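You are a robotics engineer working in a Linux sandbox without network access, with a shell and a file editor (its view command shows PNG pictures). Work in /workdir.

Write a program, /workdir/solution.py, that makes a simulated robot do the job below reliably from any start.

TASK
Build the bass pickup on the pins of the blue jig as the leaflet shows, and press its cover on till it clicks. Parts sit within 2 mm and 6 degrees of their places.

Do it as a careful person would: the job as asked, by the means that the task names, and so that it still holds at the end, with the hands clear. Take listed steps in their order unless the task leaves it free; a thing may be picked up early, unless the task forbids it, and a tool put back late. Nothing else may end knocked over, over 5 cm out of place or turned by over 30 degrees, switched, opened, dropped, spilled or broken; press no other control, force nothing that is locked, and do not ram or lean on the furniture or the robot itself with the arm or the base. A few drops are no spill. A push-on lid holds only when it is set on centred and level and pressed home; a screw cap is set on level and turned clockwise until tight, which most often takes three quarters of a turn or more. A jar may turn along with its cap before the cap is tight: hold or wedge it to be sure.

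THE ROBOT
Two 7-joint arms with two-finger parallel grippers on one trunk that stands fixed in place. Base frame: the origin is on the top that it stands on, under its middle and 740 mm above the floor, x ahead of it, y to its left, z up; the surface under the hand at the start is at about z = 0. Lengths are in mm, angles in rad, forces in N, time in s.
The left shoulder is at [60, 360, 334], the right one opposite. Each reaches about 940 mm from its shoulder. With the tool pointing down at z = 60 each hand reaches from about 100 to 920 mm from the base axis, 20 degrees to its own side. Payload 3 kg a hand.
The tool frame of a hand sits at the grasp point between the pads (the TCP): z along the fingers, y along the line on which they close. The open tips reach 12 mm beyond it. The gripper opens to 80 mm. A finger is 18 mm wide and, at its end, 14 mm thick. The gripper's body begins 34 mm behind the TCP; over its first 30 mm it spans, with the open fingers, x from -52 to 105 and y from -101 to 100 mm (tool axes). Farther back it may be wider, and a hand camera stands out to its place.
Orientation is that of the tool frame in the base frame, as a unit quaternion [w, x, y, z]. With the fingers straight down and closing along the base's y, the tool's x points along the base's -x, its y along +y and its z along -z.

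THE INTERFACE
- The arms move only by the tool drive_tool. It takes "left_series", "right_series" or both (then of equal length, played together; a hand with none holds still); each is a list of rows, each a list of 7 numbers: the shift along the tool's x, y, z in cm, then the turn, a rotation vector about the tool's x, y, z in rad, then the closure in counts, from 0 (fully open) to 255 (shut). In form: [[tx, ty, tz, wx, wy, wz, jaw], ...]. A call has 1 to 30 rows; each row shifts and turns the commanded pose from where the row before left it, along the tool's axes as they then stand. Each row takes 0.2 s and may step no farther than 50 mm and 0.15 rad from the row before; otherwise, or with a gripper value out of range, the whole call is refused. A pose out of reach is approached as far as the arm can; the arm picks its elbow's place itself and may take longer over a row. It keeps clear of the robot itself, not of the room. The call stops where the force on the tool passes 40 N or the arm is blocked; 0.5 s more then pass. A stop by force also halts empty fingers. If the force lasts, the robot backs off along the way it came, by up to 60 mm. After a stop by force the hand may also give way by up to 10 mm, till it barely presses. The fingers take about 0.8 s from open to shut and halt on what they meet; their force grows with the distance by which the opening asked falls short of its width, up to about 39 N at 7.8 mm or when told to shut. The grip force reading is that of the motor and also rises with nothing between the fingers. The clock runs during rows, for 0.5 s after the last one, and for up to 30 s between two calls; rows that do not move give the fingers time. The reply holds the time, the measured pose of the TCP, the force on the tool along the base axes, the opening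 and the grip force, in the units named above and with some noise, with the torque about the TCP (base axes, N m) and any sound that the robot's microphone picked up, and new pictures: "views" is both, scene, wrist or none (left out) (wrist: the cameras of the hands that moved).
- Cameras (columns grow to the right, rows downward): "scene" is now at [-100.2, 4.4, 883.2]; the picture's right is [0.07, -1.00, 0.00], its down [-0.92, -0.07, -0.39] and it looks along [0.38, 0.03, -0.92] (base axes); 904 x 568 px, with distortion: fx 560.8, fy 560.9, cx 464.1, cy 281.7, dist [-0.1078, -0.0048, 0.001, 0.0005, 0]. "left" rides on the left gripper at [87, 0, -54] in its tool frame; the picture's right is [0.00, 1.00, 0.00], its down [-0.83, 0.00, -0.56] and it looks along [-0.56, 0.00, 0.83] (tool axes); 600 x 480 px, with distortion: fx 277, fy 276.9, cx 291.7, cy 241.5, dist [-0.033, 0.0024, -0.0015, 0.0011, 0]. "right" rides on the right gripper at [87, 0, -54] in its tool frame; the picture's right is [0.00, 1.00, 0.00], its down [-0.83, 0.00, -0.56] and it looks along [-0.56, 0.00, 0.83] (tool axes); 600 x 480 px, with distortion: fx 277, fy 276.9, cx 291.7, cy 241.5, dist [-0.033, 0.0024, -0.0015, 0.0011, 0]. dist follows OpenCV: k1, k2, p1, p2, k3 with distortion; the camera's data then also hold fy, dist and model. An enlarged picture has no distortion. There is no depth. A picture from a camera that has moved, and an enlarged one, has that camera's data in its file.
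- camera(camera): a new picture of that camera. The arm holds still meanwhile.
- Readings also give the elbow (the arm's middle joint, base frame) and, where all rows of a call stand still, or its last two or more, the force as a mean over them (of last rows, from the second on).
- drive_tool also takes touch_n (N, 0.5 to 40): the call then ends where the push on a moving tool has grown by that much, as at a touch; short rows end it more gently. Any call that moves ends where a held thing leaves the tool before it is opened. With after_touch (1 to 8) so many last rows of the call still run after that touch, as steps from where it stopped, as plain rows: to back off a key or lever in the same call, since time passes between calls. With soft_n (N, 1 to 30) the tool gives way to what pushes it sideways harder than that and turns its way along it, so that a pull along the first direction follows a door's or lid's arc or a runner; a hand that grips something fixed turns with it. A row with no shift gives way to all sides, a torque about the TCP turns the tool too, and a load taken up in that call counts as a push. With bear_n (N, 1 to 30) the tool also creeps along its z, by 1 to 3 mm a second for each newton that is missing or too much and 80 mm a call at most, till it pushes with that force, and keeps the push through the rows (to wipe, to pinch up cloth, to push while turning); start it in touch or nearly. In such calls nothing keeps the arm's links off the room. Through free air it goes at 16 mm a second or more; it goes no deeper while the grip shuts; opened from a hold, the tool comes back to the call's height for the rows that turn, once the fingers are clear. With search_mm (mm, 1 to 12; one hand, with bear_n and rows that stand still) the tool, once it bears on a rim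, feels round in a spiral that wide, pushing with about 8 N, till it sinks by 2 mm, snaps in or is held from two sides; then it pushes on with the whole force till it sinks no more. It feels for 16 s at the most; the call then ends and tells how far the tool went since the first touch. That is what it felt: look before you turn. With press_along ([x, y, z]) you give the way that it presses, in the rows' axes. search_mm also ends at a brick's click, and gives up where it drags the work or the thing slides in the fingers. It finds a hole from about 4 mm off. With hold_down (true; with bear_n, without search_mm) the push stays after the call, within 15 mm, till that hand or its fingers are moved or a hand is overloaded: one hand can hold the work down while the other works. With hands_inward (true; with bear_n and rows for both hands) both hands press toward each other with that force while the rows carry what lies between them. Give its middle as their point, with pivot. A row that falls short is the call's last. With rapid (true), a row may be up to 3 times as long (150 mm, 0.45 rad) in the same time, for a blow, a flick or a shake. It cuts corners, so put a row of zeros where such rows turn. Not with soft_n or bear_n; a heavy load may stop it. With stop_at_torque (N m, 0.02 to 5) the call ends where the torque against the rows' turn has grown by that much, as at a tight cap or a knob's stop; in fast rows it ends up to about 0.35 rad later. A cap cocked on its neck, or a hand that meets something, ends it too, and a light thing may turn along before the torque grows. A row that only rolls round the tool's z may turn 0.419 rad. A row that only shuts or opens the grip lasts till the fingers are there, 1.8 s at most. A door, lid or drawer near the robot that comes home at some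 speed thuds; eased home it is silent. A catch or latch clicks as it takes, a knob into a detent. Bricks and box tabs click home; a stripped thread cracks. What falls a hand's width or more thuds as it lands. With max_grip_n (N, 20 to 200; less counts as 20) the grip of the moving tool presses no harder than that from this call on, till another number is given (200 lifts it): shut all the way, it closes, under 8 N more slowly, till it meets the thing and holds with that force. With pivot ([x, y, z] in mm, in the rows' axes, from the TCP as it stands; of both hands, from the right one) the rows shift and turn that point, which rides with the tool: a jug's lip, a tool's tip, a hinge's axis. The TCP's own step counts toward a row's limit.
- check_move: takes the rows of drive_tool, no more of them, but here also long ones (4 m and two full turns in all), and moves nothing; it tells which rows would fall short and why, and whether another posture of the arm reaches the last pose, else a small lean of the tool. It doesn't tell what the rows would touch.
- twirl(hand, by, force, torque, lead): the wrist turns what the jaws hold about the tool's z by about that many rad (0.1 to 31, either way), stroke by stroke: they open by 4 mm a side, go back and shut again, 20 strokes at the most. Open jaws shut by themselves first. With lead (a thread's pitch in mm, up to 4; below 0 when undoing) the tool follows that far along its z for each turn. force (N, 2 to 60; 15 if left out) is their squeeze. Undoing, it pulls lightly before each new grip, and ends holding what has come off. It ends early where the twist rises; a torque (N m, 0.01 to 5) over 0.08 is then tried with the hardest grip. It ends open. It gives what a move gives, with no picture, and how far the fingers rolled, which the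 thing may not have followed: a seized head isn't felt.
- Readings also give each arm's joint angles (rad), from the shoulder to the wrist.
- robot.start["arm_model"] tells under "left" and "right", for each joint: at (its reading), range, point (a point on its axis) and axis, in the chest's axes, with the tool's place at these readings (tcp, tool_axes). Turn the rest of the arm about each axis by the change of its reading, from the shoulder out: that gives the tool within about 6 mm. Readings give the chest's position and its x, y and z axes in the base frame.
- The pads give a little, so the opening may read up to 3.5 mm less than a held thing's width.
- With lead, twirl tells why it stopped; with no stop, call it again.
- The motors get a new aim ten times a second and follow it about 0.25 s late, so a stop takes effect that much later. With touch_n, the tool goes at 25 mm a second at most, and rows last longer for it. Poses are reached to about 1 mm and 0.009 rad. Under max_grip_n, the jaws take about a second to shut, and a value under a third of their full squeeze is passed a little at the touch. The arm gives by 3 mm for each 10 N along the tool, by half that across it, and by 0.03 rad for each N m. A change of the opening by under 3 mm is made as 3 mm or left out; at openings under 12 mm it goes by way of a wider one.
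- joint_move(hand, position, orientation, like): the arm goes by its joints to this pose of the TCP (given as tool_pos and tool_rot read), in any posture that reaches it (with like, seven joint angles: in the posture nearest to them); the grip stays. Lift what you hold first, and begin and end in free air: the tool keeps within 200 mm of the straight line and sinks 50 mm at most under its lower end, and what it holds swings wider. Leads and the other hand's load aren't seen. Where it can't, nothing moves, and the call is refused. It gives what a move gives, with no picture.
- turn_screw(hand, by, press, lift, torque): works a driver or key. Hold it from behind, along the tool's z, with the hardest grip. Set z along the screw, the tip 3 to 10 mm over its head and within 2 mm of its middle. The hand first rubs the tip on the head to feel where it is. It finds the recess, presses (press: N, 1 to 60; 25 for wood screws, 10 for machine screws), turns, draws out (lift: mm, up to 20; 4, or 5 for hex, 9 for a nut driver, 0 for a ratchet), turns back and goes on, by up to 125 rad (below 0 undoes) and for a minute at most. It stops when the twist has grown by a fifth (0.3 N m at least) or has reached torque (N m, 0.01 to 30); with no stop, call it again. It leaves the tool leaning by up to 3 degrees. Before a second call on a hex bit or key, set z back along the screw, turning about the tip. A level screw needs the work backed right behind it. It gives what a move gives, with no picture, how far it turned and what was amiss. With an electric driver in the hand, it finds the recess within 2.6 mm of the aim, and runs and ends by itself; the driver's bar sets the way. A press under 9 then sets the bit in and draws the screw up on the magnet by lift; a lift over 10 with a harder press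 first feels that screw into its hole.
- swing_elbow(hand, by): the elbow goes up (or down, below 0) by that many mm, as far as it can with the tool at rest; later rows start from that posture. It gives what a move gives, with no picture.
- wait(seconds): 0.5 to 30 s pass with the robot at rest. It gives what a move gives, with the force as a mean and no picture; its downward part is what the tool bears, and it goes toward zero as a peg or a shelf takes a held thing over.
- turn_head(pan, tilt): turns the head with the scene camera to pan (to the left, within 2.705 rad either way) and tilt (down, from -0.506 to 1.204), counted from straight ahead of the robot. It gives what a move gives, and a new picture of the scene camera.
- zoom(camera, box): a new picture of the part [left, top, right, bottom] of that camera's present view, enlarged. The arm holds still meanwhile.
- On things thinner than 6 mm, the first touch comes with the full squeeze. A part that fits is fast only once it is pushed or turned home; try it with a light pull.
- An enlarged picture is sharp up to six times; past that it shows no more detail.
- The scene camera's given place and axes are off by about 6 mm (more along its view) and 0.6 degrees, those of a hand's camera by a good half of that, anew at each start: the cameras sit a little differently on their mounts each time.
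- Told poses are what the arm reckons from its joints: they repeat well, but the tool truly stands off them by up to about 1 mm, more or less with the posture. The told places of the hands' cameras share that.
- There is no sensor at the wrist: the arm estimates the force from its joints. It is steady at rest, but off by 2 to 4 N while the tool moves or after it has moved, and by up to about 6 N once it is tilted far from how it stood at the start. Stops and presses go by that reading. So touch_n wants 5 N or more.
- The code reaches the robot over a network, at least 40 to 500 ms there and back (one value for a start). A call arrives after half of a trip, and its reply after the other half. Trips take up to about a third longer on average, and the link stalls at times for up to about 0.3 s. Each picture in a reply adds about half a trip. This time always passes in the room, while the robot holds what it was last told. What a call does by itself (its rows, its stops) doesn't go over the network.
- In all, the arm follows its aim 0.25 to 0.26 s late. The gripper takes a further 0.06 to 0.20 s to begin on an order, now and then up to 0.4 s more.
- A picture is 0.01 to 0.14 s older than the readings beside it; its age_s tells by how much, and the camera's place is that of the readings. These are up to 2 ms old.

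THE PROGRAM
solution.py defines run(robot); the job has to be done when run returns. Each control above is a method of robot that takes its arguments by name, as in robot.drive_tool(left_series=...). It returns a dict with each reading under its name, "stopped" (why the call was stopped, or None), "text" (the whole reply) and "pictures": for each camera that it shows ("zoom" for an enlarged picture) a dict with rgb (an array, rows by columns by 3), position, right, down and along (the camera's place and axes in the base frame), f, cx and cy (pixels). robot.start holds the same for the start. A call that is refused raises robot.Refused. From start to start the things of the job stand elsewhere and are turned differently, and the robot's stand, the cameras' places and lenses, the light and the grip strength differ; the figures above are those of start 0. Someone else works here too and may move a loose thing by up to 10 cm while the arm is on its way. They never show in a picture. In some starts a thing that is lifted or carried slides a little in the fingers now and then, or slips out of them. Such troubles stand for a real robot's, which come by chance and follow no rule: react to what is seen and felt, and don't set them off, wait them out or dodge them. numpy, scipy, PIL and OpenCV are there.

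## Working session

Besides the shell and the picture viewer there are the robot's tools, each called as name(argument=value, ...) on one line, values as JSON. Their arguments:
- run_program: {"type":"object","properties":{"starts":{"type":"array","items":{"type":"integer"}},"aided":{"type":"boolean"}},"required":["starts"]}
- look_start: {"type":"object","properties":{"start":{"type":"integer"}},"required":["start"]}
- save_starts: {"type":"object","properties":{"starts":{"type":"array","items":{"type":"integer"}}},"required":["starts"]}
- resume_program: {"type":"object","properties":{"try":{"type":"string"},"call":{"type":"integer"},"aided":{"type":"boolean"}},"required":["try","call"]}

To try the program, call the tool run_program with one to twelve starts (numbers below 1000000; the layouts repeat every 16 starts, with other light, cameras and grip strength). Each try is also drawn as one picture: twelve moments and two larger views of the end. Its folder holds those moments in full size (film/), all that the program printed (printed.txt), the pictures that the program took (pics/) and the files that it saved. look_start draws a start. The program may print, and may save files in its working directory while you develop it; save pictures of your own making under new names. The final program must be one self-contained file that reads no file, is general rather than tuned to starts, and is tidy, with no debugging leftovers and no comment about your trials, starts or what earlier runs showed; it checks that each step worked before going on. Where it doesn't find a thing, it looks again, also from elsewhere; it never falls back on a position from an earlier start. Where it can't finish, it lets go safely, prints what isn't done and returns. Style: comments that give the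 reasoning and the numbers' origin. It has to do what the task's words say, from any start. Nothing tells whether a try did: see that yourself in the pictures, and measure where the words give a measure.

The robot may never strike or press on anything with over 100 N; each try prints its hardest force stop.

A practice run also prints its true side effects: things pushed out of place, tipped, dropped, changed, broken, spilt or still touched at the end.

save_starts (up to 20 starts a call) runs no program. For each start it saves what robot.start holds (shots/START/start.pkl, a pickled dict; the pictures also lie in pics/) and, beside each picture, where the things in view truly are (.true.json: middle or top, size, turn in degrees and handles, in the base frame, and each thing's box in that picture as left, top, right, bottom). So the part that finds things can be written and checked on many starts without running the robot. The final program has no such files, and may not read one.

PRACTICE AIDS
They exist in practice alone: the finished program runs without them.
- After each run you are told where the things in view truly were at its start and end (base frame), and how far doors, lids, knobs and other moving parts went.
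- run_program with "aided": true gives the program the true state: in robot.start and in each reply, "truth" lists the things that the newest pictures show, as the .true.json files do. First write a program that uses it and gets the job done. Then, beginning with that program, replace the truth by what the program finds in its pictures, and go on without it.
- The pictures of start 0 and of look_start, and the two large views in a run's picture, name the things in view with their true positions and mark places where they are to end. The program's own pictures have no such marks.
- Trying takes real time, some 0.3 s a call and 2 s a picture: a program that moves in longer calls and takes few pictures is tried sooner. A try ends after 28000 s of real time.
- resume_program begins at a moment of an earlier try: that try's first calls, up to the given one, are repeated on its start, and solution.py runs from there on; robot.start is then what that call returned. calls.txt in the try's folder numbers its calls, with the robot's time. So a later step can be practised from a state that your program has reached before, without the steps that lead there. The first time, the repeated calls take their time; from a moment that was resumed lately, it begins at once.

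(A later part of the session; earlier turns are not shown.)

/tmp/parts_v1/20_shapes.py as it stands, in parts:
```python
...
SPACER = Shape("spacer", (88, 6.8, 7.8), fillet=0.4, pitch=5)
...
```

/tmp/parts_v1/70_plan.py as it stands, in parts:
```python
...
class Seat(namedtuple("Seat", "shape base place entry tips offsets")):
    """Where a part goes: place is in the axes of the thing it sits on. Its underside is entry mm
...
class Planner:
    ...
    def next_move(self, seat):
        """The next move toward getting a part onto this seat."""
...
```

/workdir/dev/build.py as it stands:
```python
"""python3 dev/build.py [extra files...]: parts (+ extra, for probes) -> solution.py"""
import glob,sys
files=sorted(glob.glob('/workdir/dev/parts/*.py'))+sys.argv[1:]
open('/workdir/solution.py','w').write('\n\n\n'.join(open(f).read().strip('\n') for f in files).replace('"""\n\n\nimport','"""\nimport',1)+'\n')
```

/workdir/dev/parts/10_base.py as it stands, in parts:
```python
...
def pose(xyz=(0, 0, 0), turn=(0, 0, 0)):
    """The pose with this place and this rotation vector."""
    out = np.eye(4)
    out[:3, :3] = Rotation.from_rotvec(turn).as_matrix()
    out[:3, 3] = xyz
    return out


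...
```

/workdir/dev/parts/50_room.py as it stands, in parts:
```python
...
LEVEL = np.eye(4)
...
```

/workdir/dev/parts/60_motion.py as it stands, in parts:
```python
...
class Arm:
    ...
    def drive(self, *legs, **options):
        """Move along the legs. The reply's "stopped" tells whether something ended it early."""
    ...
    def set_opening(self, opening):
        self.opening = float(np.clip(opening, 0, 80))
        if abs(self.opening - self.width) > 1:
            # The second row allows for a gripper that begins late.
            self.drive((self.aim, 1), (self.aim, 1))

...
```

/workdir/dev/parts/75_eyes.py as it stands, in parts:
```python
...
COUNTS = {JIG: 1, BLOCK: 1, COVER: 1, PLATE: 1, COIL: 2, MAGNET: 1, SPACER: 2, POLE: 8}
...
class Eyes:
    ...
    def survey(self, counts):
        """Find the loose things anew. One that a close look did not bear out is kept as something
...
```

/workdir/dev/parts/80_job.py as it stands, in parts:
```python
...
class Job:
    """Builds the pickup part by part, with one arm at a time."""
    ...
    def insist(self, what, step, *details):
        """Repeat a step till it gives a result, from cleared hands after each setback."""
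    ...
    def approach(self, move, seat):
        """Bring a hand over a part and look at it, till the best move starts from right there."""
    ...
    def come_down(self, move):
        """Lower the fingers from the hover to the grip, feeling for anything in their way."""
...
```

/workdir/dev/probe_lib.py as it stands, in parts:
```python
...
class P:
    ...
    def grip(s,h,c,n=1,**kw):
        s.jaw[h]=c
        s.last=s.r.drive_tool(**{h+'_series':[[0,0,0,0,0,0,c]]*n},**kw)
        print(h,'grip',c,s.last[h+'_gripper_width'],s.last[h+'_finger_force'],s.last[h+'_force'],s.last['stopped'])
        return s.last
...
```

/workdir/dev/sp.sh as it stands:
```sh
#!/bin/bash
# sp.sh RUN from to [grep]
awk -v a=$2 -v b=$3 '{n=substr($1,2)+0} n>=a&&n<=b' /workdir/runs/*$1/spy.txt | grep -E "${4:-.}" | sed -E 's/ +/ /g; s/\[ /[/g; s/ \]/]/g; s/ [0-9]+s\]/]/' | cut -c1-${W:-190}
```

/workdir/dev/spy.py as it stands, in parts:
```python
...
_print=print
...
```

run_program(starts=[51,5,82,102,96,97,99,100,103,104,106,107], aided=true)

```text
start 51: the program ran to its end; ended at 430 s after 253 calls; force stops 0; side effects: none; picture: runs/044_start51/film.png
truly, at the start (base frame, mm): brass baseplate middle [170.0, 111.0, 7.0], turned -179.0 degrees; ceramic bar magnet middle [395.0, -127.0, 4.0], turned -154.0 degrees; maple spacer middle [282.0, -224.0, 4.0], turned -125.0 degrees; wound coil middle [286.0, 117.0, 7.0], turned -94.0 degrees; maple spacer middle [379.0, -278.0, 4.0], turned -100.0 degrees; wound coil middle [345.0, 11.0, 7.0], turned -81.0 degrees; steel pole piece middle [126.0, -32.0, 12.0], turned -95.0 degrees; steel pole piece middle [330.0, -293.0, 12.0], turned -167.0 degrees; steel pole piece middle [449.0, -270.0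, 12.0], turned -132.0 degrees; steel pole piece middle [373.0, -219.0, 5.0], turned -101.0 degrees; steel pole piece middle [236.0, -96.0, 12.0], turned 93.0 degrees; steel pole piece middle [388.0, -25.0, 12.0], turned 135.0 degrees; steel pole piece middle [212.0, 29.0, 12.0], turned -126.0 degrees; steel pole piece middle [209.0, -61.0, 12.0], turned -123.0 degrees; cream pickup cover middle [395.0, 169.0, 12.0], turned 98.0 degrees; bass pickup leaflet middle [580.0, -83.0, 133.0], turned -89.0 degrees
truly, at the end (base frame, mm): brass baseplate middle [290.0, -57.0, 27.0], turned 90.0 degrees; ceramic bar magnet middle [173.0, 128.0, 4.0], turned -150.0 degrees; maple spacer middle [340.0, -94.0, 3.0], turned -92.0 degrees; wound coil middle [286.0, 117.0, 7.0], turned -94.0 degrees; maple spacer middle [311.0, -57.0, 26.0], turned -90.0 degrees; wound coil middle [172.0, -87.0, 7.0], turned -150.0 degrees; steel pole piece middle [126.0, -32.0, 12.0], turned -95.0 degrees; steel pole piece middle [330.0, -293.0, 12.0], turned -167.0 degrees; steel pole piece middle [449.0, -270.0, 12.0], turned -132.0 degrees; steel pole piece middle [413.0, 56.0, 5.0], turned -90.0 degrees; steel pole piece middle [340.0, 103.0, 12.0], turned 93.0 degrees; steel pole piece middle [220.0, 81.0, 12.0], turned 135.0 degrees; steel pole piece middle [212.0, 29.0, 12.0], turned -126.0 degrees; steel pole piece middle [269.0, 224.0, 12.0], turned 117.0 degrees; cream pickup cover middle [395.0, 169.0, 12.0], turned 98.0 degrees; ukulele neck leaflet middle [577.0, 398.0, 133.0], turned -90.0 degrees
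[71] DROP spacer at [306. -89.  76.]: [('e spacer', [340.0, -94.0, 3.0], -92, 90)]
[71] fitting the spacer: the spacer slipped out of the fingers
[230] fitting the spacer: no grip fits the spacer
[248] not done: DEV no grip fits the spacer, and the steps after it

start 5: the program ran to its end; ended at 791 s after 521 calls; force stops 1, the hardest at 40 N; side effects: none; picture: runs/044_start5/film.png
truly, at the start (base frame, mm): brass baseplate middle [286.0, 204.0, 7.0], turned -80.0 degrees; ceramic bar magnet middle [385.0, -306.0, 4.0], turned -134.0 degrees; maple spacer middle [415.0, -144.0, 4.0], turned -88.0 degrees; wound coil middle [395.0, 207.0, 7.0], turned 134.0 degrees; maple spacer middle [457.0, -216.0, 4.0], turned -70.0 degrees; wound coil middle [143.0, -42.0, 7.0], turned 177.0 degrees; steel pole piece middle [258.0, -79.0, 12.0], turned -39.0 degrees; steel pole piece middle [205.0, -325.0, 12.0], turned 107.0 degrees; steel pole piece middle [260.0, -22.0, 12.0], turned -117.0 degrees; steel pole piece middle [155.0, -127.0, 12.0], turned -67.0 degrees; steel pole piece middle [217.0, -7.0, 12.0], turned -31.0 degrees; steel pole piece middle [474.0, -57.0, 12.0], turned 134.0 degrees; steel pole piece middle [359.0, -167.0, 12.0], turned 2.0 degrees; steel pole piece middle [479.0, -85.0, 12.0], turned -35.0 degrees; cream pickup cover middle [442.0, 62.0, 12.0], turned 154.0 degrees; bass pickup leaflet middle [625.0, 0.0, 133.0], turned -92.0 degrees
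truly, at the end (base frame, mm): brass baseplate middle [340.0, -8.0, 27.0], turned -90.0 degrees; ceramic bar magnet middle [340.0, -8.0, 26.0], turned -90.0 degrees; maple spacer middle [361.0, -8.0, 26.0], turned -90.0 degrees; wound coil middle [328.0, -9.0, 37.0], turned 91.0 degrees; maple spacer middle [319.0, -7.0, 26.0], turned -89.0 degrees; wound coil middle [352.0, -8.0, 37.0], turned -90.0 degrees; steel pole piece middle [352.0, -36.0, 37.0], turned -132.0 degrees; steel pole piece middle [327.0, 20.0, 37.0], turned -8.0 degrees; steel pole piece middle [351.0, 20.0, 37.0], turned 73.0 degrees; steel pole piece middle [328.0, 1.0, 37.0], turned -74.0 degrees; steel pole piece middle [351.0, 1.0, 37.0], turned -101.0 degrees; steel pole piece middle [352.0, -18.0, 37.0], turned 49.0 degrees; steel pole piece middle [328.0, -38.0, 37.0], turned 71.0 degrees; steel pole piece middle [328.0, -18.0, 37.0], turned -106.0 degrees; cream pickup cover middle [340.0, -8.0, 34.0], turned -90.0 degrees; ukulele neck leaflet middle [627.0, 448.0, 133.0], turned -90.0 degrees
[65] DROP spacer at [357.  -5.  82.]: [('e spacer', [361.0, -8.0, 26.0], -90, 0)]
[86] DROP spacer at [198.  76.  69.]: [('e spacer', [197.0, 78.0, 4.0], -124, 0)]
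[86] fitting the spacer: the spacer slipped out of the fingers
[209] DROP pole at [324. -37.  87.]: [('le piece', [336.0, -36.0, 48.0], 98, 89)]
[209] fitting the pole: the pole slipped out of the fingers
[517] the pickup is built and its cover has clicked

start 82: the program ran to its end; ended at 1077 s after 744 calls; force stops 0; side effects: none; picture: runs/044_start82/film.png
truly, at the start (base frame, mm): brass baseplate middle [146.0, -77.0, 7.0], turned 10.0 degrees; ceramic bar magnet middle [360.0, 67.0, 4.0], turned 49.0 degrees; maple spacer middle [285.0, -265.0, 4.0], turned -107.0 degrees; wound coil middle [240.0, 155.0, 7.0], turned 82.0 degrees; maple spacer middle [346.0, -268.0, 4.0], turned -92.0 degrees; wound coil middle [357.0, -149.0, 7.0], turned -11.0 degrees; steel pole piece middle [221.0, 53.0, 12.0], turned 110.0 degrees; steel pole piece middle [353.0, -69.0, 12.0], turned 177.0 degrees; steel pole piece middle [109.0, -176.0, 12.0], turned -151.0 degrees; steel pole piece middle [219.0, -144.0, 12.0], turned -16.0 degrees; steel pole piece middle [420.0, -31.0, 12.0], turned -65.0 degrees; steel pole piece middle [384.0, -27.0, 12.0], turned 145.0 degrees; steel pole piece middle [400.0, -305.0, 12.0], turned -56.0 degrees; cream pickup cover middle [158.0, 166.0, 12.0], turned -110.0 degrees; ukulele neck leaflet middle [577.0, 398.0, 133.0], turned -90.0 degrees; bass pickup leaflet middle [547.0, -80.0, 133.0], turned -90.0 degrees
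truly, at the end (base frame, mm): brass baseplate middle [290.0, -58.0, 27.0], turned 90.0 degrees; ceramic bar magnet middle [290.0, -58.0, 26.0], turned -90.0 degrees; maple spacer middle [311.0, -57.0, 26.0], turned -90.0 degrees; wound coil middle [278.0, -57.0, 36.0], turned 90.0 degrees; maple spacer middle [270.0, -58.0, 26.0], turned -90.0 degrees; wound coil middle [302.0, -58.0, 37.0], turned 90.0 degrees; steel pole piece middle [278.0, -86.0, 37.0], turned 178.0 degrees; steel pole piece middle [303.0, -87.0, 37.0], turned 110.0 degrees; steel pole piece middle [278.0, -67.0, 37.0], turned -151.0 degrees; steel pole piece middle [302.0, -29.0, 37.0], turned -80.0 degrees; steel pole piece middle [269.0, -31.0, 55.0], turned -29.0 degrees; steel pole piece middle [303.0, -48.0, 37.0], turned -160.0 degrees; steel pole piece middle [302.0, -67.0, 37.0], turned 55.0 degrees; steel pole piece middle [278.0, -48.0, 37.0], turned -127.0 degrees; cream pickup cover middle [158.0, 166.0, 12.0], turned -110.0 degrees; ukulele neck leaflet middle [577.0, 398.0, 133.0], turned -90.0 degrees
[91] DROP spacer at [271. -64.  81.]: [('e spacer', [311.0, -58.0, 26.0], -90, 0), ('e spacer', [286.0, -63.0, 33.0
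[91] fitting the spacer: the spacer slipped out of the fingers
[408] fitting the pole: the pole is not where it was seen
[471] DROP pole at [270. -30.  92.]: [('le piece', [278.0, -86.0, 37.0], 178, 0), ('le piece', [303.0, -87.0, 37.0],
[471] fitting the pole: the pole slipped out of the fingers
[498] fitting the pole: the pole is not where it was seen
[511] fitting the pole: the pole is not where it was seen
[541] fitting the pole: the pole is not where it was seen
[566] fitting the pole: no grip fits the pole
[598] fitting the pole: the fingers closed to 0.0 mm, which is not the pole
[633] fitting the pole: the fingers closed to 0.0 mm, which is not the pole
[660] fitting the pole: the pole is not where it was seen
[685] fitting the pole: the pole is not where it was seen
[716] fitting the pole: the pole is not where it was seen
[740] not done: DEV no grip fits the pole, and the steps after it

start 102: the program ran to its end; ended at 1622 s after 1055 calls; force stops 0; side effects: none; picture: runs/044_start102/film.png
truly, at the start (base frame, mm): brass baseplate middle [384.0, -269.0, 7.0], turned 97.0 degrees; ceramic bar magnet middle [159.0, -475.0, 4.0], turned 180.0 degrees; maple spacer middle [338.0, -562.0, 4.0], turned -81.0 degrees; wound coil middle [246.0, -198.0, 7.0], turned 74.0 degrees; maple spacer middle [405.0, -602.0, 4.0], turned -120.0 degrees; wound coil middle [460.0, -435.0, 7.0], turned -6.0 degrees; steel pole piece middle [217.0, -733.0, 12.0], turned 131.0 degrees; steel pole piece middle [462.0, -392.0, 12.0], turned -20.0 degrees; steel pole piece middle [216.0, -697.0, 12.0], turned 124.0 degrees; steel pole piece middle [149.0, -413.0, 12.0], turned -144.0 degrees; steel pole piece middle [539.0, -664.0, 12.0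], turned 141.0 degrees; steel pole piece middle [282.0, -398.0, 12.0], turned -158.0 degrees; steel pole piece middle [239.0, -434.0, 12.0], turned -170.0 degrees; cream pickup cover middle [476.0, -203.0, 12.0], turned -91.0 degrees; ukulele neck leaflet middle [627.0, 48.0, 133.0], turned -90.0 degrees; bass pickup leaflet middle [625.0, -403.0, 133.0], turned -88.0 degrees
truly, at the end (base frame, mm): brass baseplate middle [340.0, -407.0, 27.0], turned 90.0 degrees; ceramic bar magnet middle [339.0, -407.0, 26.0], turned 90.0 degrees; maple spacer middle [319.0, -408.0, 26.0], turned -90.0 degrees; wound coil middle [327.0, -407.0, 37.0], turned 90.0 degrees; maple spacer middle [360.0, -407.0, 26.0], turned -90.0 degrees; wound coil middle [351.0, -407.0, 37.0], turned -89.0 degrees; steel pole piece middle [328.0, -435.0, 37.0], turned -73.0 degrees; steel pole piece middle [352.0, -416.0, 37.0], turned -72.0 degrees; steel pole piece middle [328.0, -417.0, 37.0], turned 167.0 degrees; steel pole piece middle [328.0, -397.0, 37.0], turned -135.0 degrees; steel pole piece middle [328.0, -379.0, 37.0], turned -47.0 degrees; steel pole piece middle [351.0, -379.0, 37.0], turned -76.0 degrees; steel pole piece middle [352.0, -436.0, 37.0], turned -73.0 degrees; steel pole piece middle [351.0, -397.0, 37.0], turned 122.0 degrees; cream pickup cover middle [340.0, -407.0, 34.0], turned -90.0 degrees; bass pickup leaflet middle [625.0, -403.0, 133.0], turned -88.0 degrees
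[61] DROP baseplate at [ 376. -268.   58.]: [('aseplate', [375.0, -268.0, 7.0], 97, 0)]
[61] fitting the baseplate: the baseplate slipped out of the fingers
[120] DROP spacer at [ 330. -542.   57.]: [('e spacer', [330.0, -543.0, 4.0], -82, 0)]
[120] fitting the spacer: the spacer slipped out of the fingers
[205] DROP magnet at [ 164. -461.   53.]: [('r magnet', [165.0, -462.0, 4.0], -178, 0)]
[205] fitting the magnet: the magnet slipped out of the fingers
[288] fitting the coil: the coil is not where it was seen
[309] DROP coil at [ 246. -199.   46.]: [('und coil', [246.0, -198.0, 7.0], 74, 0)]
[309] fitting the coil: the coil slipped out of the fingers
[547] fitting the pole: the fingers met something on their way down
[626] DROP pole at [ 229. -666.   65.]: [('le piece', [217.0, -733.0, 12.0], 131, 0), ('le piece', [223.0, -683.0, 5
[626] fitting the pole: the pole slipped out of the fingers
[682] fitting the pole: the pole slipped out of the fingers
[860] fitting the pole: the fingers met something on their way down
[923] fitting the pole: no grip fits the pole
[1049] the pickup is built and its cover has clicked

start 96: the program ran to its end; ended at 174 s after 118 calls; force stops 0; side effects: none; picture: runs/044_start96/film.png
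truly, at the start (base frame, mm): brass baseplate middle [264.0, 72.0, 7.0], turned 60.0 degrees; ceramic bar magnet middle [493.0, -178.0, 4.0], turned -86.0 degrees; maple spacer middle [318.0, -162.0, 4.0], turned -101.0 degrees; wound coil middle [197.0, -49.0, 7.0], turned 169.0 degrees; maple spacer middle [438.0, -168.0, 4.0], turned -89.0 degrees; wound coil middle [317.0, 223.0, 7.0], turned -108.0 degrees; steel pole piece middle [236.0, -90.0, 12.0], turned 108.0 degrees; steel pole piece middle [416.0, -55.0, 12.0], turned 31.0 degrees; steel pole piece middle [78.0, -246.0, 12.0], turned -119.0 degrees; steel pole piece middle [432.0, -101.0, 12.0], turned -77.0 degrees; steel pole piece middle [103.0, -172.0, 12.0], turned 13.0 degrees; steel pole piece middle [354.0, -158.0, 12.0], turned -111.0 degrees; steel pole piece middle [294.0, -34.0, 12.0], turned 142.0 degrees; steel pole piece middle [427.0, -274.0, 12.0], turned -46.0 degrees; cream pickup cover middle [430.0, 185.0, 12.0], turned -66.0 degrees; bass pickup leaflet middle [623.0, -24.0, 133.0], turned -88.0 degrees
truly, at the end (base frame, mm): brass baseplate middle [271.0, 60.0, 17.0], turned 78.0 degrees; ceramic bar magnet middle [493.0, -178.0, 4.0], turned -86.0 degrees; maple spacer middle [318.0, -162.0, 4.0], turned -101.0 degrees; wound coil middle [197.0, -49.0, 7.0], turned 169.0 degrees; maple spacer middle [438.0, -168.0, 4.0], turned -89.0 degrees; wound coil middle [317.0, 223.0, 7.0], turned -108.0 degrees; steel pole piece middle [236.0, -90.0, 12.0], turned 108.0 degrees; steel pole piece middle [416.0, -55.0, 12.0], turned 31.0 degrees; steel pole piece middle [78.0, -246.0, 12.0], turned -119.0 degrees; steel pole piece middle [432.0, -101.0, 12.0], turned -77.0 degrees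; steel pole piece middle [103.0, -172.0, 12.0], turned 13.0 degrees; steel pole piece middle [354.0, -158.0, 12.0], turned -111.0 degrees; steel pole piece middle [294.0, -34.0, 12.0], turned 142.0 degrees; steel pole piece middle [427.0, -274.0, 12.0], turned -46.0 degrees; cream pickup cover middle [430.0, 185.0, 12.0], turned -66.0 degrees; ukulele neck leaflet middle [627.0, 448.0, 133.0], turned -90.0 degrees
[43] DROP baseplate at [278.  56.  62.]: [('aseplate', [271.0, 60.0, 17.0], 78, 21)]
[43] fitting the baseplate: the baseplate slipped out of the fingers
[83] fitting the baseplate: no loose baseplate is in sight
[118] not done: DEV no loose baseplate is in sight, and the steps after it

start 97: the program ran to its end; ended at 649 s after 442 calls; force stops 6, the hardest at 40 N; side effects: none; picture: runs/044_start97/film.png
truly, at the start (base frame, mm): brass baseplate middle [223.0, 66.0, 7.0], turned -1.0 degrees; ceramic bar magnet middle [445.0, 38.0, 4.0], turned -166.0 degrees; maple spacer middle [510.0, -105.0, 4.0], turned -88.0 degrees; wound coil middle [143.0, -90.0, 7.0], turned 159.0 degrees; maple spacer middle [397.0, -213.0, 4.0], turned -80.0 degrees; wound coil middle [328.0, 192.0, 7.0], turned -107.0 degrees; steel pole piece middle [330.0, -245.0, 12.0], turned 11.0 degrees; steel pole piece middle [297.0, -336.0, 12.0], turned -115.0 degrees; steel pole piece middle [342.0, -160.0, 12.0], turned -123.0 degrees; steel pole piece middle [500.0, -282.0, 12.0], turned 53.0 degrees; steel pole piece middle [214.0, -51.0, 12.0], turned 23.0 degrees; steel pole piece middle [227.0, -90.0, 12.0], turned -49.0 degrees; steel pole piece middle [407.0, -65.0, 12.0], turned -150.0 degrees; steel pole piece middle [227.0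, -302.0, 12.0], turned -37.0 degrees; cream pickup cover middle [462.0, 162.0, 12.0], turned -84.0 degrees; bass pickup leaflet middle [633.0, -38.0, 133.0], turned -89.0 degrees
truly, at the end (base frame, mm): brass baseplate middle [340.0, -7.0, 27.0], turned -90.0 degrees; ceramic bar magnet middle [445.0, 38.0, 4.0], turned -166.0 degrees; maple spacer middle [459.0, -110.0, 3.0], turned -156.0 degrees; wound coil middle [143.0, -90.0, 7.0], turned 159.0 degrees; maple spacer middle [361.0, -6.0, 26.0], turned -90.0 degrees; wound coil middle [328.0, 192.0, 7.0], turned -107.0 degrees; steel pole piece middle [330.0, -245.0, 12.0], turned 11.0 degrees; steel pole piece middle [297.0, -336.0, 12.0], turned -115.0 degrees; steel pole piece middle [342.0, -160.0, 12.0], turned -123.0 degrees; steel pole piece middle [500.0, -282.0, 12.0], turned 53.0 degrees; steel pole piece middle [214.0, -51.0, 12.0], turned 23.0 degrees; steel pole piece middle [227.0, -90.0, 12.0], turned -49.0 degrees; steel pole piece middle [407.0, -65.0, 12.0], turned -150.0 degrees; steel pole piece middle [227.0, -302.0, 12.0], turned -37.0 degrees; cream pickup cover middle [462.0, 162.0, 12.0], turned -84.0 degrees; ukulele neck leaflet middle [627.0, 448.0, 133.0], turned -90.0 degrees
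[86] DROP spacer at [412. -79.  64.]: [('e spacer', [451.0, -86.0, 3.0], -155, 90)]
[86] fitting the spacer: the spacer slipped out of the fingers
[175] fitting the spacer: the drag was stopped
[206] fitting the spacer: the drag was stopped
[240] fitting the spacer: the drag was stopped
[376] fitting the spacer: the drag was stopped
[409] fitting the spacer: the drag was stopped
[439] fitting the spacer: the drag was stopped
[439] not done: fitting the spacer, and the steps after it

start 99: the program ran to its end; ended at 978 s after 640 calls; force stops 0; side effects: none; picture: runs/044_start99/film.png
truly, at the start (base frame, mm): brass baseplate middle [170.0, 111.0, 7.0], turned -179.0 degrees; ceramic bar magnet middle [395.0, -127.0, 4.0], turned -154.0 degrees; maple spacer middle [282.0, -224.0, 4.0], turned -125.0 degrees; wound coil middle [286.0, 117.0, 7.0], turned -94.0 degrees; maple spacer middle [379.0, -278.0, 4.0], turned -100.0 degrees; wound coil middle [345.0, 11.0, 7.0], turned -81.0 degrees; steel pole piece middle [126.0, -32.0, 12.0], turned -95.0 degrees; steel pole piece middle [330.0, -293.0, 12.0], turned -167.0 degrees; steel pole piece middle [449.0, -270.0, 12.0], turned -132.0 degrees; steel pole piece middle [373.0, -219.0, 5.0], turned -101.0 degrees; steel pole piece middle [236.0, -96.0, 12.0], turned 93.0 degrees; steel pole piece middle [388.0, -25.0, 12.0], turned 135.0 degrees; steel pole piece middle [212.0, 29.0, 12.0], turned -126.0 degrees; steel pole piece middle [209.0, -61.0, 12.0], turned -123.0 degrees; cream pickup cover middle [395.0, 169.0, 12.0], turned 98.0 degrees; bass pickup leaflet middle [580.0, -83.0, 133.0], turned -89.0 degrees
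truly, at the end (base frame, mm): brass baseplate middle [290.0, -58.0, 27.0], turned 90.0 degrees; ceramic bar magnet middle [291.0, -58.0, 26.0], turned -90.0 degrees; maple spacer middle [312.0, -57.0, 26.0], turned -90.0 degrees; wound coil middle [278.0, -58.0, 37.0], turned -90.0 degrees; maple spacer middle [270.0, -58.0, 26.0], turned -90.0 degrees; wound coil middle [303.0, -57.0, 37.0], turned -90.0 degrees; steel pole piece middle [303.0, -29.0, 37.0], turned -103.0 degrees; steel pole piece middle [279.0, -67.0, 37.0], turned 148.0 degrees; steel pole piece middle [278.0, -49.0, 37.0], turned 139.0 degrees; steel pole piece middle [279.0, -86.0, 37.0], turned -117.0 degrees; steel pole piece middle [303.0, -86.0, 37.0], turned 3.0 degrees; steel pole piece middle [279.0, -29.0, 37.0], turned -58.0 degrees; steel pole piece middle [303.0, -48.0, 37.0], turned -148.0 degrees; steel pole piece middle [303.0, -67.0, 37.0], turned -168.0 degrees; cream pickup cover middle [290.0, -57.0, 34.0], turned 90.0 degrees; ukulele neck leaflet middle [577.0, 398.0, 133.0], turned -90.0 degrees
[45] DROP baseplate at [182.  91.  58.]: [('aseplate', [182.0, 91.0, 7.0], 172, 0)]
[45] fitting the baseplate: the baseplate slipped out of the fingers
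[125] DROP spacer at [ 335. -204.   63.]: [('e spacer', [336.0, -204.0, 4.0], -96, 0)]
[125] fitting the spacer: the spacer slipped out of the fingers
[174] DROP magnet at [ 379. -118.   57.]: [('r magnet', [381.0, -119.0, 4.0], -167, 0)]
[174] fitting the magnet: the magnet slipped out of the fingers
[223] DROP coil at [342.  -2.  60.]: [('und coil', [405.0, 1.0, 12.0], -111, 7)]
[223] fitting the coil: the coil slipped out of the fingers
[352] fitting the pole: the fingers closed to 0.0 mm, which is not the pole
[636] the pickup is built and its cover has clicked

start 100: the program ran to its end; ended at 929 s after 599 calls; force stops 1, the hardest at 40 N; side effects: none; picture: runs/044_start100/film.png
truly, at the start (base frame, mm): brass baseplate middle [268.0, 78.0, 7.0], turned 151.0 degrees; ceramic bar magnet middle [490.0, -251.0, 4.0], turned -88.0 degrees; maple spacer middle [372.0, -252.0, 4.0], turned -61.0 degrees; wound coil middle [461.0, 147.0, 7.0], turned -80.0 degrees; maple spacer middle [430.0, -277.0, 4.0], turned -109.0 degrees; wound coil middle [425.0, -76.0, 7.0], turned 4.0 degrees; steel pole piece middle [127.0, -199.0, 12.0], turned 144.0 degrees; steel pole piece middle [312.0, -275.0, 12.0], turned 159.0 degrees; steel pole piece middle [403.0, -162.0, 12.0], turned -95.0 degrees; steel pole piece middle [64.0, -166.0, 12.0], turned -71.0 degrees; steel pole piece middle [319.0, -305.0, 12.0], turned 46.0 degrees; steel pole piece middle [189.0, -113.0, 12.0], turned 110.0 degrees; steel pole piece middle [409.0, -15.0, 12.0], turned 102.0 degrees; steel pole piece middle [429.0, -197.0, 12.0], turned -124.0 degrees; cream pickup cover middle [257.0, -136.0, 12.0], turned -108.0 degrees; bass pickup leaflet middle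 [633.0, -153.0, 133.0], turned -89.0 degrees
truly, at the end (base frame, mm): brass baseplate middle [340.0, -108.0, 27.0], turned 90.0 degrees; ceramic bar magnet middle [340.0, -108.0, 26.0], turned -90.0 degrees; maple spacer middle [319.0, -108.0, 26.0], turned 90.0 degrees; wound coil middle [461.0, 147.0, 7.0], turned -80.0 degrees; maple spacer middle [361.0, -107.0, 26.0], turned -90.0 degrees; wound coil middle [357.0, -107.0, 37.0], turned 90.0 degrees; steel pole piece middle [127.0, -199.0, 12.0], turned 144.0 degrees; steel pole piece middle [312.0, -275.0, 12.0], turned 159.0 degrees; steel pole piece middle [317.0, 79.0, 12.0], turned -125.0 degrees; steel pole piece middle [64.0, -166.0, 12.0], turned -71.0 degrees; steel pole piece middle [319.0, -305.0, 12.0], turned 46.0 degrees; steel pole piece middle [189.0, -113.0, 12.0], turned 110.0 degrees; steel pole piece middle [269.0, 31.0, 12.0], turned 102.0 degrees; steel pole piece middle [245.0, 104.0, 5.0], turned 90.0 degrees; cream pickup cover middle [317.0, 175.0, 12.0], turned -30.0 degrees; ukulele neck leaflet middle [627.0, 348.0, 133.0], turned -90.0 degrees
[42] DROP baseplate at [305.  -9.  67.]: [('aseplate', [300.0, -1.0, 9.0], -154, 4)]
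[42] fitting the baseplate: the baseplate slipped out of the fingers
[89] DROP spacer at [ 369. -194.   66.]: [('e spacer', [366.0, -204.0, 3.0], 47, 90)]
[89] fitting the spacer: the spacer slipped out of the fingers
[188] fitting the spacer: the drag was stopped
[425] DROP coil at [ 362. -106.   89.]: [('und coil', [357.0, -107.0, 37.0], 90, 33)]
[425] fitting the coil: the coil slipped out of the fingers
[547] DROP pole at [ 380. -116.   62.]: [('le piece', [402.0, -100.0, 5.0], 67, 90)]
[547] fitting the coil: the pole slipped out of the fingers
[590] fitting the coil: no grip fits the coil
[599] not done: DEV no grip fits the coil, and the steps after it

start 103: the program ran to its end; ended at 927 s after 614 calls; force stops 0; side effects: none; picture: runs/044_start103/film.png
truly, at the start (base frame, mm): brass baseplate middle [226.0, 120.0, 7.0], turned -137.0 degrees; ceramic bar magnet middle [481.0, -236.0, 4.0], turned 98.0 degrees; maple spacer middle [382.0, -170.0, 4.0], turned -61.0 degrees; wound coil middle [175.0, -67.0, 7.0], turned -133.0 degrees; maple spacer middle [488.0, -123.0, 4.0], turned -100.0 degrees; wound coil middle [430.0, 19.0, 7.0], turned 92.0 degrees; steel pole piece middle [315.0, 118.0, 12.0], turned -143.0 degrees; steel pole piece middle [138.0, -141.0, 12.0], turned -144.0 degrees; steel pole piece middle [332.0, -158.0, 12.0], turned -34.0 degrees; steel pole piece middle [254.0, -78.0, 12.0], turned 150.0 degrees; steel pole piece middle [403.0, -71.0, 12.0], turned 140.0 degrees; steel pole piece middle [176.0, -143.0, 12.0], turned 9.0 degrees; steel pole piece middle [265.0, -20.0, 12.0], turned 163.0 degrees; steel pole piece middle [229.0, -314.0, 12.0], turned -13.0 degrees; cream pickup cover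 middle [371.0, 223.0, 12.0], turned 51.0 degrees; bass pickup leaflet middle [631.0, -12.0, 133.0], turned -90.0 degrees
truly, at the end (base frame, mm): brass baseplate middle [340.0, -7.0, 27.0], turned -90.0 degrees; wound coil middle [327.0, -7.0, 37.0], turned -90.0 degrees; wound coil middle [352.0, -7.0, 37.0], turned 90.0 degrees; steel pole piece middle [351.0, -16.0, 37.0], turned -140.0 degrees; steel pole piece middle [328.0, 2.0, 37.0], turned -135.0 degrees; steel pole piece middle [351.0, 21.0, 37.0], turned -102.0 degrees; steel pole piece middle [328.0, -36.0, 37.0], turned 150.0 degrees; steel pole piece middle [352.0, -35.0, 37.0], turned -130.0 degrees; steel pole piece middle [328.0, -17.0, 37.0], turned -40.0 degrees; steel pole piece middle [351.0, 2.0, 37.0], turned -169.0 degrees; steel pole piece middle [328.0, 21.0, 37.0], turned 75.0 degrees; cream pickup cover middle [340.0, -7.0, 34.0], turned 90.0 degrees; ukulele neck leaflet middle [627.0, 448.0, 133.0], turned -90.0 degrees
[42] DROP baseplate at [240. 100.  60.]: [('aseplate', [240.0, 100.0, 7.0], -130, 0)]
[42] fitting the baseplate: the baseplate slipped out of the fingers
[88] DROP spacer at [ 384. -156.   56.]: [('e spacer', [385.0, -158.0, 4.0], -63, 0)]
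[88] fitting the spacer: the spacer slipped out of the fingers
[195] DROP magnet at [294.  18.  71.]: [('r magnet', [266.0, 27.0, 4.0], -94, 0)]
[195] fitting the magnet: the magnet slipped out of the fingers
[451] DROP pole at [ 198. -133.   67.]: [('le piece', [138.0, -141.0, 12.0], -144, 0), ('le piece', [198.0, -133.0, 
[451] fitting the pole: the pole slipped out of the fingers
[577] DROP cover at [365. 181.  68.]: [('up cover', [365.0, 181.0, 12.0], 57, 0)]
[577] fitting the cover: the cover slipped out of the fingers
[610] the pickup is built and its cover has clicked

start 104: the program ran to its end; ended at 464 s after 306 calls; force stops 0; side effects: none; picture: runs/044_start104/film.png
truly, at the start (base frame, mm): brass baseplate middle [218.0, 100.0, 7.0], turned -136.0 degrees; ceramic bar magnet middle [98.0, -159.0, 4.0], turned 92.0 degrees; maple spacer middle [458.0, -158.0, 4.0], turned -73.0 degrees; wound coil middle [329.0, 85.0, 7.0], turned -81.0 degrees; maple spacer middle [459.0, -272.0, 4.0], turned -75.0 degrees; wound coil middle [398.0, 33.0, 7.0], turned -98.0 degrees; steel pole piece middle [275.0, -118.0, 12.0], turned -78.0 degrees; steel pole piece middle [123.0, -105.0, 5.0], turned 115.0 degrees; steel pole piece middle [343.0, -232.0, 12.0], turned 35.0 degrees; steel pole piece middle [222.0, -121.0, 12.0], turned 49.0 degrees; steel pole piece middle [408.0, -173.0, 12.0], turned 4.0 degrees; steel pole piece middle [339.0, -346.0, 12.0], turned -91.0 degrees; steel pole piece middle [294.0, -157.0, 12.0], turned 107.0 degrees; steel pole piece middle [185.0, -152.0, 12.0], turned -165.0 degrees; cream pickup cover middle [474.0, 37.0, 12.0], turned -96.0 degrees; ukulele neck leaflet middle [627.0, 348.0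, 133.0], turned -90.0 degrees
truly, at the end (base frame, mm): brass baseplate middle [340.0, -107.0, 27.0], turned 90.0 degrees; ceramic bar magnet middle [340.0, -107.0, 26.0], turned 90.0 degrees; maple spacer middle [361.0, -107.0, 26.0], turned -90.0 degrees; wound coil middle [324.0, 16.0, 12.0], turned -118.0 degrees; maple spacer middle [320.0, -107.0, 26.0], turned -90.0 degrees; wound coil middle [352.0, -107.0, 37.0], turned -89.0 degrees; steel pole piece middle [278.0, -119.0, 12.0], turned -75.0 degrees; steel pole piece middle [123.0, -105.0, 5.0], turned 115.0 degrees; steel pole piece middle [343.0, -232.0, 12.0], turned 35.0 degrees; steel pole piece middle [256.0, -111.0, 5.0], turned -81.0 degrees; steel pole piece middle [408.0, -173.0, 12.0], turned 4.0 degrees; steel pole piece middle [339.0, -346.0, 12.0], turned -91.0 degrees; steel pole piece middle [294.0, -157.0, 12.0], turned 108.0 degrees; steel pole piece middle [169.0, -152.0, 5.0], turned -89.0 degrees; cream pickup cover middle [474.0, 37.0, 12.0], turned -96.0 degrees; ukulele neck leaflet middle [627.0, 348.0, 133.0], turned -90.0 degrees
[130] fitting the magnet: the magnet slipped out of the fingers
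[161] DROP magnet at [ 192. -145.   62.]: []
[161] fitting the magnet: the magnet slipped out of the fingers
[231] DROP coil at [324.  10.  71.]: [('und coil', [324.0, 16.0, 12.0], -118, 90)]
[231] fitting the coil: the coil slipped out of the fingers
[271] fitting the coil: no loose coil is in sight
[306] not done: DEV no loose coil is in sight, and the steps after it

start 106: the program ran to its end; ended at 711 s after 461 calls; force stops 3, the hardest at 40 N; side effects: none; picture: runs/044_start106/film.png
truly, at the start (base frame, mm): brass baseplate middle [209.0, 121.0, 7.0], turned 69.0 degrees; ceramic bar magnet middle [245.0, -390.0, 4.0], turned -74.0 degrees; maple spacer middle [481.0, -177.0, 4.0], turned -71.0 degrees; wound coil middle [342.0, 181.0, 7.0], turned -83.0 degrees; maple spacer middle [409.0, -223.0, 4.0], turned -83.0 degrees; wound coil middle [443.0, 115.0, 7.0], turned 6.0 degrees; steel pole piece middle [273.0, 6.0, 12.0], turned 135.0 degrees; steel pole piece middle [187.0, -40.0, 12.0], turned -98.0 degrees; steel pole piece middle [470.0, -348.0, 12.0], turned -169.0 degrees; steel pole piece middle [311.0, -264.0, 12.0], turned -111.0 degrees; steel pole piece middle [262.0, -89.0, 12.0], turned 7.0 degrees; steel pole piece middle [115.0, -50.0, 12.0], turned -118.0 degrees; steel pole piece middle [149.0, -258.0, 12.0], turned 121.0 degrees; steel pole piece middle [310.0, -208.0, 12.0], turned 178.0 degrees; cream pickup cover middle [435.0, -74.0, 12.0], turned -6.0 degrees; bass pickup leaflet middle [633.0, -6.0, 133.0], turned -92.0 degrees
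truly, at the end (base frame, mm): brass baseplate middle [340.0, -7.0, 27.0], turned -90.0 degrees; ceramic bar magnet middle [245.0, -390.0, 4.0], turned -74.0 degrees; maple spacer middle [347.0, -175.0, 3.0], turned -63.0 degrees; wound coil middle [342.0, 181.0, 7.0], turned -83.0 degrees; maple spacer middle [361.0, -7.0, 26.0], turned -90.0 degrees; wound coil middle [443.0, 115.0, 7.0], turned 6.0 degrees; steel pole piece middle [273.0, 6.0, 12.0], turned 135.0 degrees; steel pole piece middle [187.0, -40.0, 12.0], turned -98.0 degrees; steel pole piece middle [470.0, -348.0, 12.0], turned -169.0 degrees; steel pole piece middle [311.0, -264.0, 12.0], turned -111.0 degrees; steel pole piece middle [262.0, -89.0, 12.0], turned 7.0 degrees; steel pole piece middle [115.0, -50.0, 12.0], turned -118.0 degrees; steel pole piece middle [149.0, -258.0, 12.0], turned 121.0 degrees; steel pole piece middle [310.0, -208.0, 12.0], turned 178.0 degrees; cream pickup cover middle [435.0, -74.0, 12.0], turned -6.0 degrees; ukulele neck leaflet middle [627.0, 448.0, 133.0], turned -90.0 degrees
[43] DROP baseplate at [265.  62.  68.]: [('aseplate', [265.0, 62.0, 7.0], 78, 0)]
[43] fitting the baseplate: the baseplate slipped out of the fingers
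[142] DROP spacer at [ 401. -129.   64.]: [('e spacer', [369.0, -142.0, 3.0], -63, 90)]
[142] fitting the spacer: the spacer slipped out of the fingers
[239] fitting the spacer: the drag was stopped
[307] fitting the spacer: the drag was stopped
[405] fitting the spacer: the drag was stopped
[457] not done: fitting the spacer, and the steps after it

start 107: the program ran to its end; ended at 691 s after 489 calls; force stops 0; side effects: none; picture: runs/044_start107/film.png
truly, at the start (base frame, mm): brass baseplate middle [177.0, 94.0, 7.0], turned -20.0 degrees; ceramic bar magnet middle [71.0, -124.0, 4.0], turned -174.0 degrees; maple spacer middle [351.0, -139.0, 4.0], turned -90.0 degrees; wound coil middle [287.0, 255.0, 7.0], turned -109.0 degrees; maple spacer middle [325.0, -130.0, 4.0], turned -90.0 degrees; wound coil middle [358.0, 238.0, 7.0], turned -88.0 degrees; steel pole piece middle [264.0, -207.0, 12.0], turned 80.0 degrees; steel pole piece middle [227.0, -51.0, 12.0], turned -91.0 degrees; steel pole piece middle [298.0, -153.0, 12.0], turned 160.0 degrees; steel pole piece middle [324.0, -34.0, 12.0], turned 116.0 degrees; steel pole piece middle [374.0, 125.0, 12.0], turned 48.0 degrees; steel pole piece middle [391.0, -202.0, 12.0], turned -19.0 degrees; steel pole piece middle [170.0, -12.0, 12.0], turned -86.0 degrees; steel pole piece middle [192.0, 20.0, 12.0], turned 162.0 degrees; cream pickup cover middle [403.0, -12.0, 12.0], turned 94.0 degrees; bass pickup leaflet middle [575.0, 56.0, 133.0], turned -89.0 degrees
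truly, at the end (base frame, mm): brass baseplate middle [290.0, 42.0, 27.0], turned -90.0 degrees; ceramic bar magnet middle [290.0, 42.0, 26.0], turned 91.0 degrees; wound coil middle [278.0, 42.0, 37.0], turned 90.0 degrees; wound coil middle [302.0, 42.0, 37.0], turned -90.0 degrees; steel pole piece middle [278.0, 51.0, 37.0], turned 148.0 degrees; steel pole piece middle [301.0, 71.0, 37.0], turned -1.0 degrees; steel pole piece middle [278.0, 32.0, 37.0], turned -132.0 degrees; steel pole piece middle [302.0, 14.0, 37.0], turned 116.0 degrees; steel pole piece middle [302.0, 33.0, 37.0], turned 117.0 degrees; steel pole piece middle [277.0, 70.0, 37.0], turned -1.0 degrees; steel pole piece middle [278.0, 13.0, 37.0], turned 27.0 degrees; steel pole piece middle [302.0, 52.0, 37.0], turned -108.0 degrees; cream pickup cover middle [290.0, 42.0, 34.0], turned 91.0 degrees; ukulele neck leaflet middle [577.0, 498.0, 133.0], turned -90.0 degrees
[96] DROP spacer at [328. -76.  63.]: [('e spacer', [348.0, -69.0, 4.0], -76, 180)]
[96] fitting the spacer: the spacer slipped out of the fingers
[151] DROP magnet at [  71. -115.   53.]: [('r magnet', [72.0, -116.0, 4.0], -177, 0)]
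[151] fitting the magnet: the magnet slipped out of the fingers
[485] the pickup is built and its cover has clicked
```

```bash
cd /workdir; W=190 dev/sp.sh 044_start97 86 300 "PLAN|drive|stopped|took|fitting" | cut -c1-150 | awk '!s[$0]++' | head -48
```

```text
[86] fitting the spacer: the spacer slipped out of the fingers
[94] PLAN spacer [397. -214.] seat left lean -0 yaw -80 open 14.8 cost 0.9 to [361. -6.] q [1.04 0.74 -0. 1.73 0. 0.67 -0.36] 0.5s
[100] PLAN spacer [397. -212.] seat left lean -0 yaw -81 open 14.8 cost 0.3 to [361. -6.] q [1.04 0.74 -0. 1.74 0. 0.67 -0.37] 0.5s
[103] drive {'touch_n': 8} off [0.44 0.34 0.62 0.04 0.03 0.13] F [-0.9 0.1 -0.1] T [-0.19 -0.04 -0.02] z 14.9
[104] took spacer w 5.5 hold [-0.43 -0.43 15.08 179.96 -0.03 -0.13]
[110] drive {'touch_n': 12} off [-0.17 -0.16 0.02 0.03 0.08 -0.03] F [-0.2 0.3 0.2] T [-0.17 -0.12 -0.05] z 53.5
[111] drive {'touch_n': 12} off [-0.04 -0.22 -0.03 0.11 0.16 -0.03] F [0.2 0.1 0.5] T [-0.14 0.13 0.02] z 37.3
[118] PLAN spacer [451. -85.] seat left lean 0 yaw -155 open 14.8 cost 0.6 to [320. -7.] q [0.85 0.58 -0. 2.04 0. 0.52 -1.85] 0.4s
[122] PLAN spacer [452. -86.] seat left lean 0 yaw -155 open 14.8 cost 0.5 to [320. -7.] q [0.86 0.58 -0.01 2.04 0. 0.52 -1.86] 0.4s
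[125] drive {'touch_n': 8} off [0.07 0.14 0.44 0. -0.18 -0.09] F [-0.8 2.1 -0.2] T [-0.45 -0.15 -0.03] z 14.5
[128] PLAN spacer [452. -86.] LYING drag left lean -0 yaw -65 open 0.0 cost 2.1 to [446. -58.] q [0.85 0.57 0. 2.04 0. 0.53 -0.29] 0.4s
[134] PLAN spacer [451. -87.] LYING drag left lean -0 yaw -65 open 0.0 cost 1.7 to [445. -58.] q [0.85 0.57 0. 2.04 0. 0.53 -0.29] 0.5s
[137] drive {'touch_n': 8} off [-0.19 -0.15 -0.24 -0. 0. -0.15] F [0.2 0.6 3.1] T [-0.3 -0.03 0.05] z 19.0
[138] drive {'touch_n': 20} off [-1.69 -0.54 -2.44 0.03 -0.16 -0.06] F [0. -4.1 6.4] T [-0.14 -0.04 -0.12] z 18.7
[149] PLAN spacer [449. -67.] seat right lean 0 yaw 25 open 14.8 cost 0.9 to [320. -7.] q [0.65 0.38 -0. 2.43 0. 0.34 0.2] 0.3s
[155] PLAN spacer [448. -67.] seat right lean 0 yaw 25 open 14.8 cost 0.4 to [320. -7.] q [0.64 0.38 0. 2.42 -0. 0.34 0.21] 0.3s
[158] drive {'touch_n': 8} off [0.25 0.41 0.62 -0.11 -0.11 0.13] F [-2. -1.6 -0.3] T [0.21 -0.13 0.08] z 14.1
[161] PLAN spacer [448. -67.] LYING drag right lean -0 yaw 115 open 0.0 cost 2.1 to [457. -86.] q [0.65 0.37 0. 2.43 -0. 0.34 -1.36] 0.6s
[167] PLAN spacer [449. -67.] LYING drag right lean -0 yaw 115 open 0.0 cost 1.7 to [458. -86.] q [0.65 0.37 -0. 2.43 0. 0.35 -1.36] 0.5s
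[172] drive {'touch_n': 8} off [-0.05 -0.74 -0.6 -0.25 0.03 0.04] F [-0.9 -0.3 1.5] T [0.19 -0.07 0.15] z 19.2
[173] drive_tool right stopped in row 9 (right hand): the force on the tool passed its limit at 40 N (the readings are from after the stop); the comma
[173] drive {'touch_n': 20} off [-11.74 0.01 -3.3 -0.22 -0.13 0.04] F [0. -2.3 -1.] T [0.09 0.04 0.07] z 19.4
[175] fitting the spacer: the drag was stopped
[184] PLAN spacer [452. -76.] seat right lean -0 yaw 26 open 14.8 cost 1.1 to [320. -7.] q [0.63 0.37 -0. 2.43 0. 0.34 0.18] 0.4s
[190] PLAN spacer [452. -74.] seat right lean 0 yaw 25 open 14.8 cost 0.5 to [320. -7.] q [0.63 0.38 0. 2.43 -0. 0.34 0.19] 0.4s
[193] drive {'touch_n': 8} off [-0.27 0.5 0.11 0.2 0.07 0.11] F [-0.4 -2.3 0.1] T [0.26 -0.01 0.08] z 14.6
[196] PLAN spacer [452. -74.] LYING drag right lean -0 yaw -65 open 0.0 cost 2.6 to [459. -47.] q [0.63 0.37 -0. 2.43 0. 0.34 1.76] 0.4s
[200] PLAN spacer [452. -74.] LYING drag right lean -0 yaw -65 open 0.0 cost 2.2 to [459. -47.] q [0.63 0.37 -0. 2.43 0. 0.34 1.77] 0.4s
[203] drive {'touch_n': 8} off [-0.01 0.04 -0.68 -0.1 0.06 0.15] F [-1.1 -1.2 -0.5] T [0.16 -0.07 0.1] z 19.2
[204] drive_tool right stopped in row 6 (right hand): the force on the tool passed its limit at 40 N (the readings are from after the stop); the comma
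[204] drive {'touch_n': 20} off [-16.17 -16.39 -3.18 -0. -0. 0.15] F [-0.4 -2.7 -3.1] T [0.29 0.03 -0.01] z 19.2
[206] fitting the spacer: the drag was stopped
[214] PLAN spacer [452. -74.] seat right lean -0 yaw 25 open 14.8 cost 1.2 to [320. -7.] q [0.62 0.41 -0. 2.36 0. 0.37 0.18] 0.4s
[220] PLAN spacer [452. -74.] seat right lean 0 yaw 25 open 14.8 cost 0.7 to [320. -7.] q [0.62 0.41 0. 2.36 -0. 0.37 0.19] 0.3s
[223] drive {'touch_n': 8} off [-0.69 0.14 0.17 0. -0.05 0.01] F [0.4 -0.9 -0.1] T [0.22 0.01 0.18] z 14.6
[226] PLAN spacer [452. -74.] LYING drag right lean -0 yaw 115 open 0.0 cost 4.0 to [461. -93.] q [0.63 0.37 0. 2.43 0. 0.34 -1.37] 0.5s
[232] PLAN spacer [452. -74.] LYING drag right lean -0 yaw 115 open 0.0 cost 3.7 to [461. -93.] q [0.63 0.37 0. 2.43 -0. 0.34 -1.37] 0.5s
[237] drive {'touch_n': 8} off [-0.2 -0.15 -0.4 0.03 0.25 0.01] F [-1.1 -2.3 1.3] T [0.32 0.03 0.23] z 19.1
[238] drive_tool right stopped in row 10 (right hand): the force on the tool passed its limit at 40 N (the readings are from after the stop); the comm
[238] drive {'touch_n': 20} off [-3.73 -0.1 -2.9 -0.1 0.06 0.01] F [1.2 -0.6 0.9] T [0.09 0.1 0.11] z 19.1
[240] fitting the spacer: the drag was stopped
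[249] PLAN spacer [461. -88.] seat right lean -0 yaw 25 open 14.8 cost 1.2 to [320. -7.] q [0.59 0.41 -0. 2.36 0. 0.37 0.15] 0.4s
[256] PLAN spacer [461. -87.] seat right lean 0 yaw 26 open 14.8 cost 0.7 to [320. -7.] q [0.59 0.41 0. 2.36 -0. 0.37 0.14] 0.3s
[259] drive {'touch_n': 8} off [-0.19 0.21 0.25 0.14 -0.13 0.01] F [0.6 -1.2 0.8] T [0.17 0.07 0.06] z 14.6
[262] PLAN spacer [461. -87.] LYING drag right lean -0 yaw 116 open 0.0 cost 3.4 to [458. -109.] q [0.6 0.37 0. 2.43 0. 0.34 -1.42] 0.4s
[268] PLAN spacer [461. -87.] LYING drag right lean -0 yaw 115 open 0.0 cost 3.1 to [464. -108.] q [0.6 0.37 0. 2.43 -0. 0.34 -1.42] 0.4s
[271] drive {'touch_n': 8} off [0.17 0.29 -0.28 0.19 -0.12 0.01] F [0.2 -1.5 1.7] T [0.17 0.15 0.06] z 19.1
[272] drive {'touch_n': 20} off [-1.12 -1.17 -2.68 0.33 -0.34 0.01] F [0.9 1.6 6.2] T [0.29 0.26 -0.03] z 19.0
```

```bash
cd /workdir && cat > dev/p_roll.py <<'EOF'
# ---- DEV ONLY: how to roll a spacer over
def build(self):
    self.room.fixtures = [(LEVEL, np.array([[(450, -900, 0), (900, 900, 270)]]), 0)]
    for arm in self.arms: self.insist("s", self.set_up, arm)
    jig = self.insist("finding the jig", self.eyes.find_jig)
    self.eyes.survey(COUNTS)
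    seat=Seat(SPACER, jig, (0, 0, 19.3), entry=12.5, tips=3.6, offsets=[0])
    move=self.approach(self.planner.next_move(seat),seat); arm=move.arm
    self.come_down(move); arm.set_opening(0); home=move.grip.tool; y=0; w=arm.width; out=[]
    for tips,dy,dz in [(1.5,10,6.5),(1.5,6,6.5),(3,10,5),(1.5,15,6.5),(3,6,5),(3.6,10,5),(1.5,10,8),(1.5,10,5),(0.7,10,7)]:
        res=''
        for k in range(5):
            side=-1 if y>0 else 1
            at=lambda v,z: home@pose((0,v,3.6-z))
            arm.opening=15; 
            arm.drive((at(y,tips),1),(at(y,tips),1),(at(y,tips),1))
            r=arm.drive((at(y+side*3.6,tips),1.5),(at(y+side*(3.6+dy),tips+dz),1.0),touch_n=10)
            y+=side*(dy+4)
            r2=arm.drive((at(y,tips+dz),2),(at(y,3.6),2),touch_n=10)
            arm.set_opening(0)
            res+='%s%s%s '%('S' if w>6 else 'U','S' if arm.width>6 else 'U' if arm.width>4.5 else '0','!'*bool(r['stopped'])+'?'*bool(r2['stopped'])); w=arm.width
            if w<4.5 or w>8: _print('lost',w,res); return
        _print(tips,dy,dz,res)
    arm.set_opening(15)
Job.build=build
EOF
python3 dev/build.py dev/spy.py dev/p_roll.py
```

```text
(no output)
```

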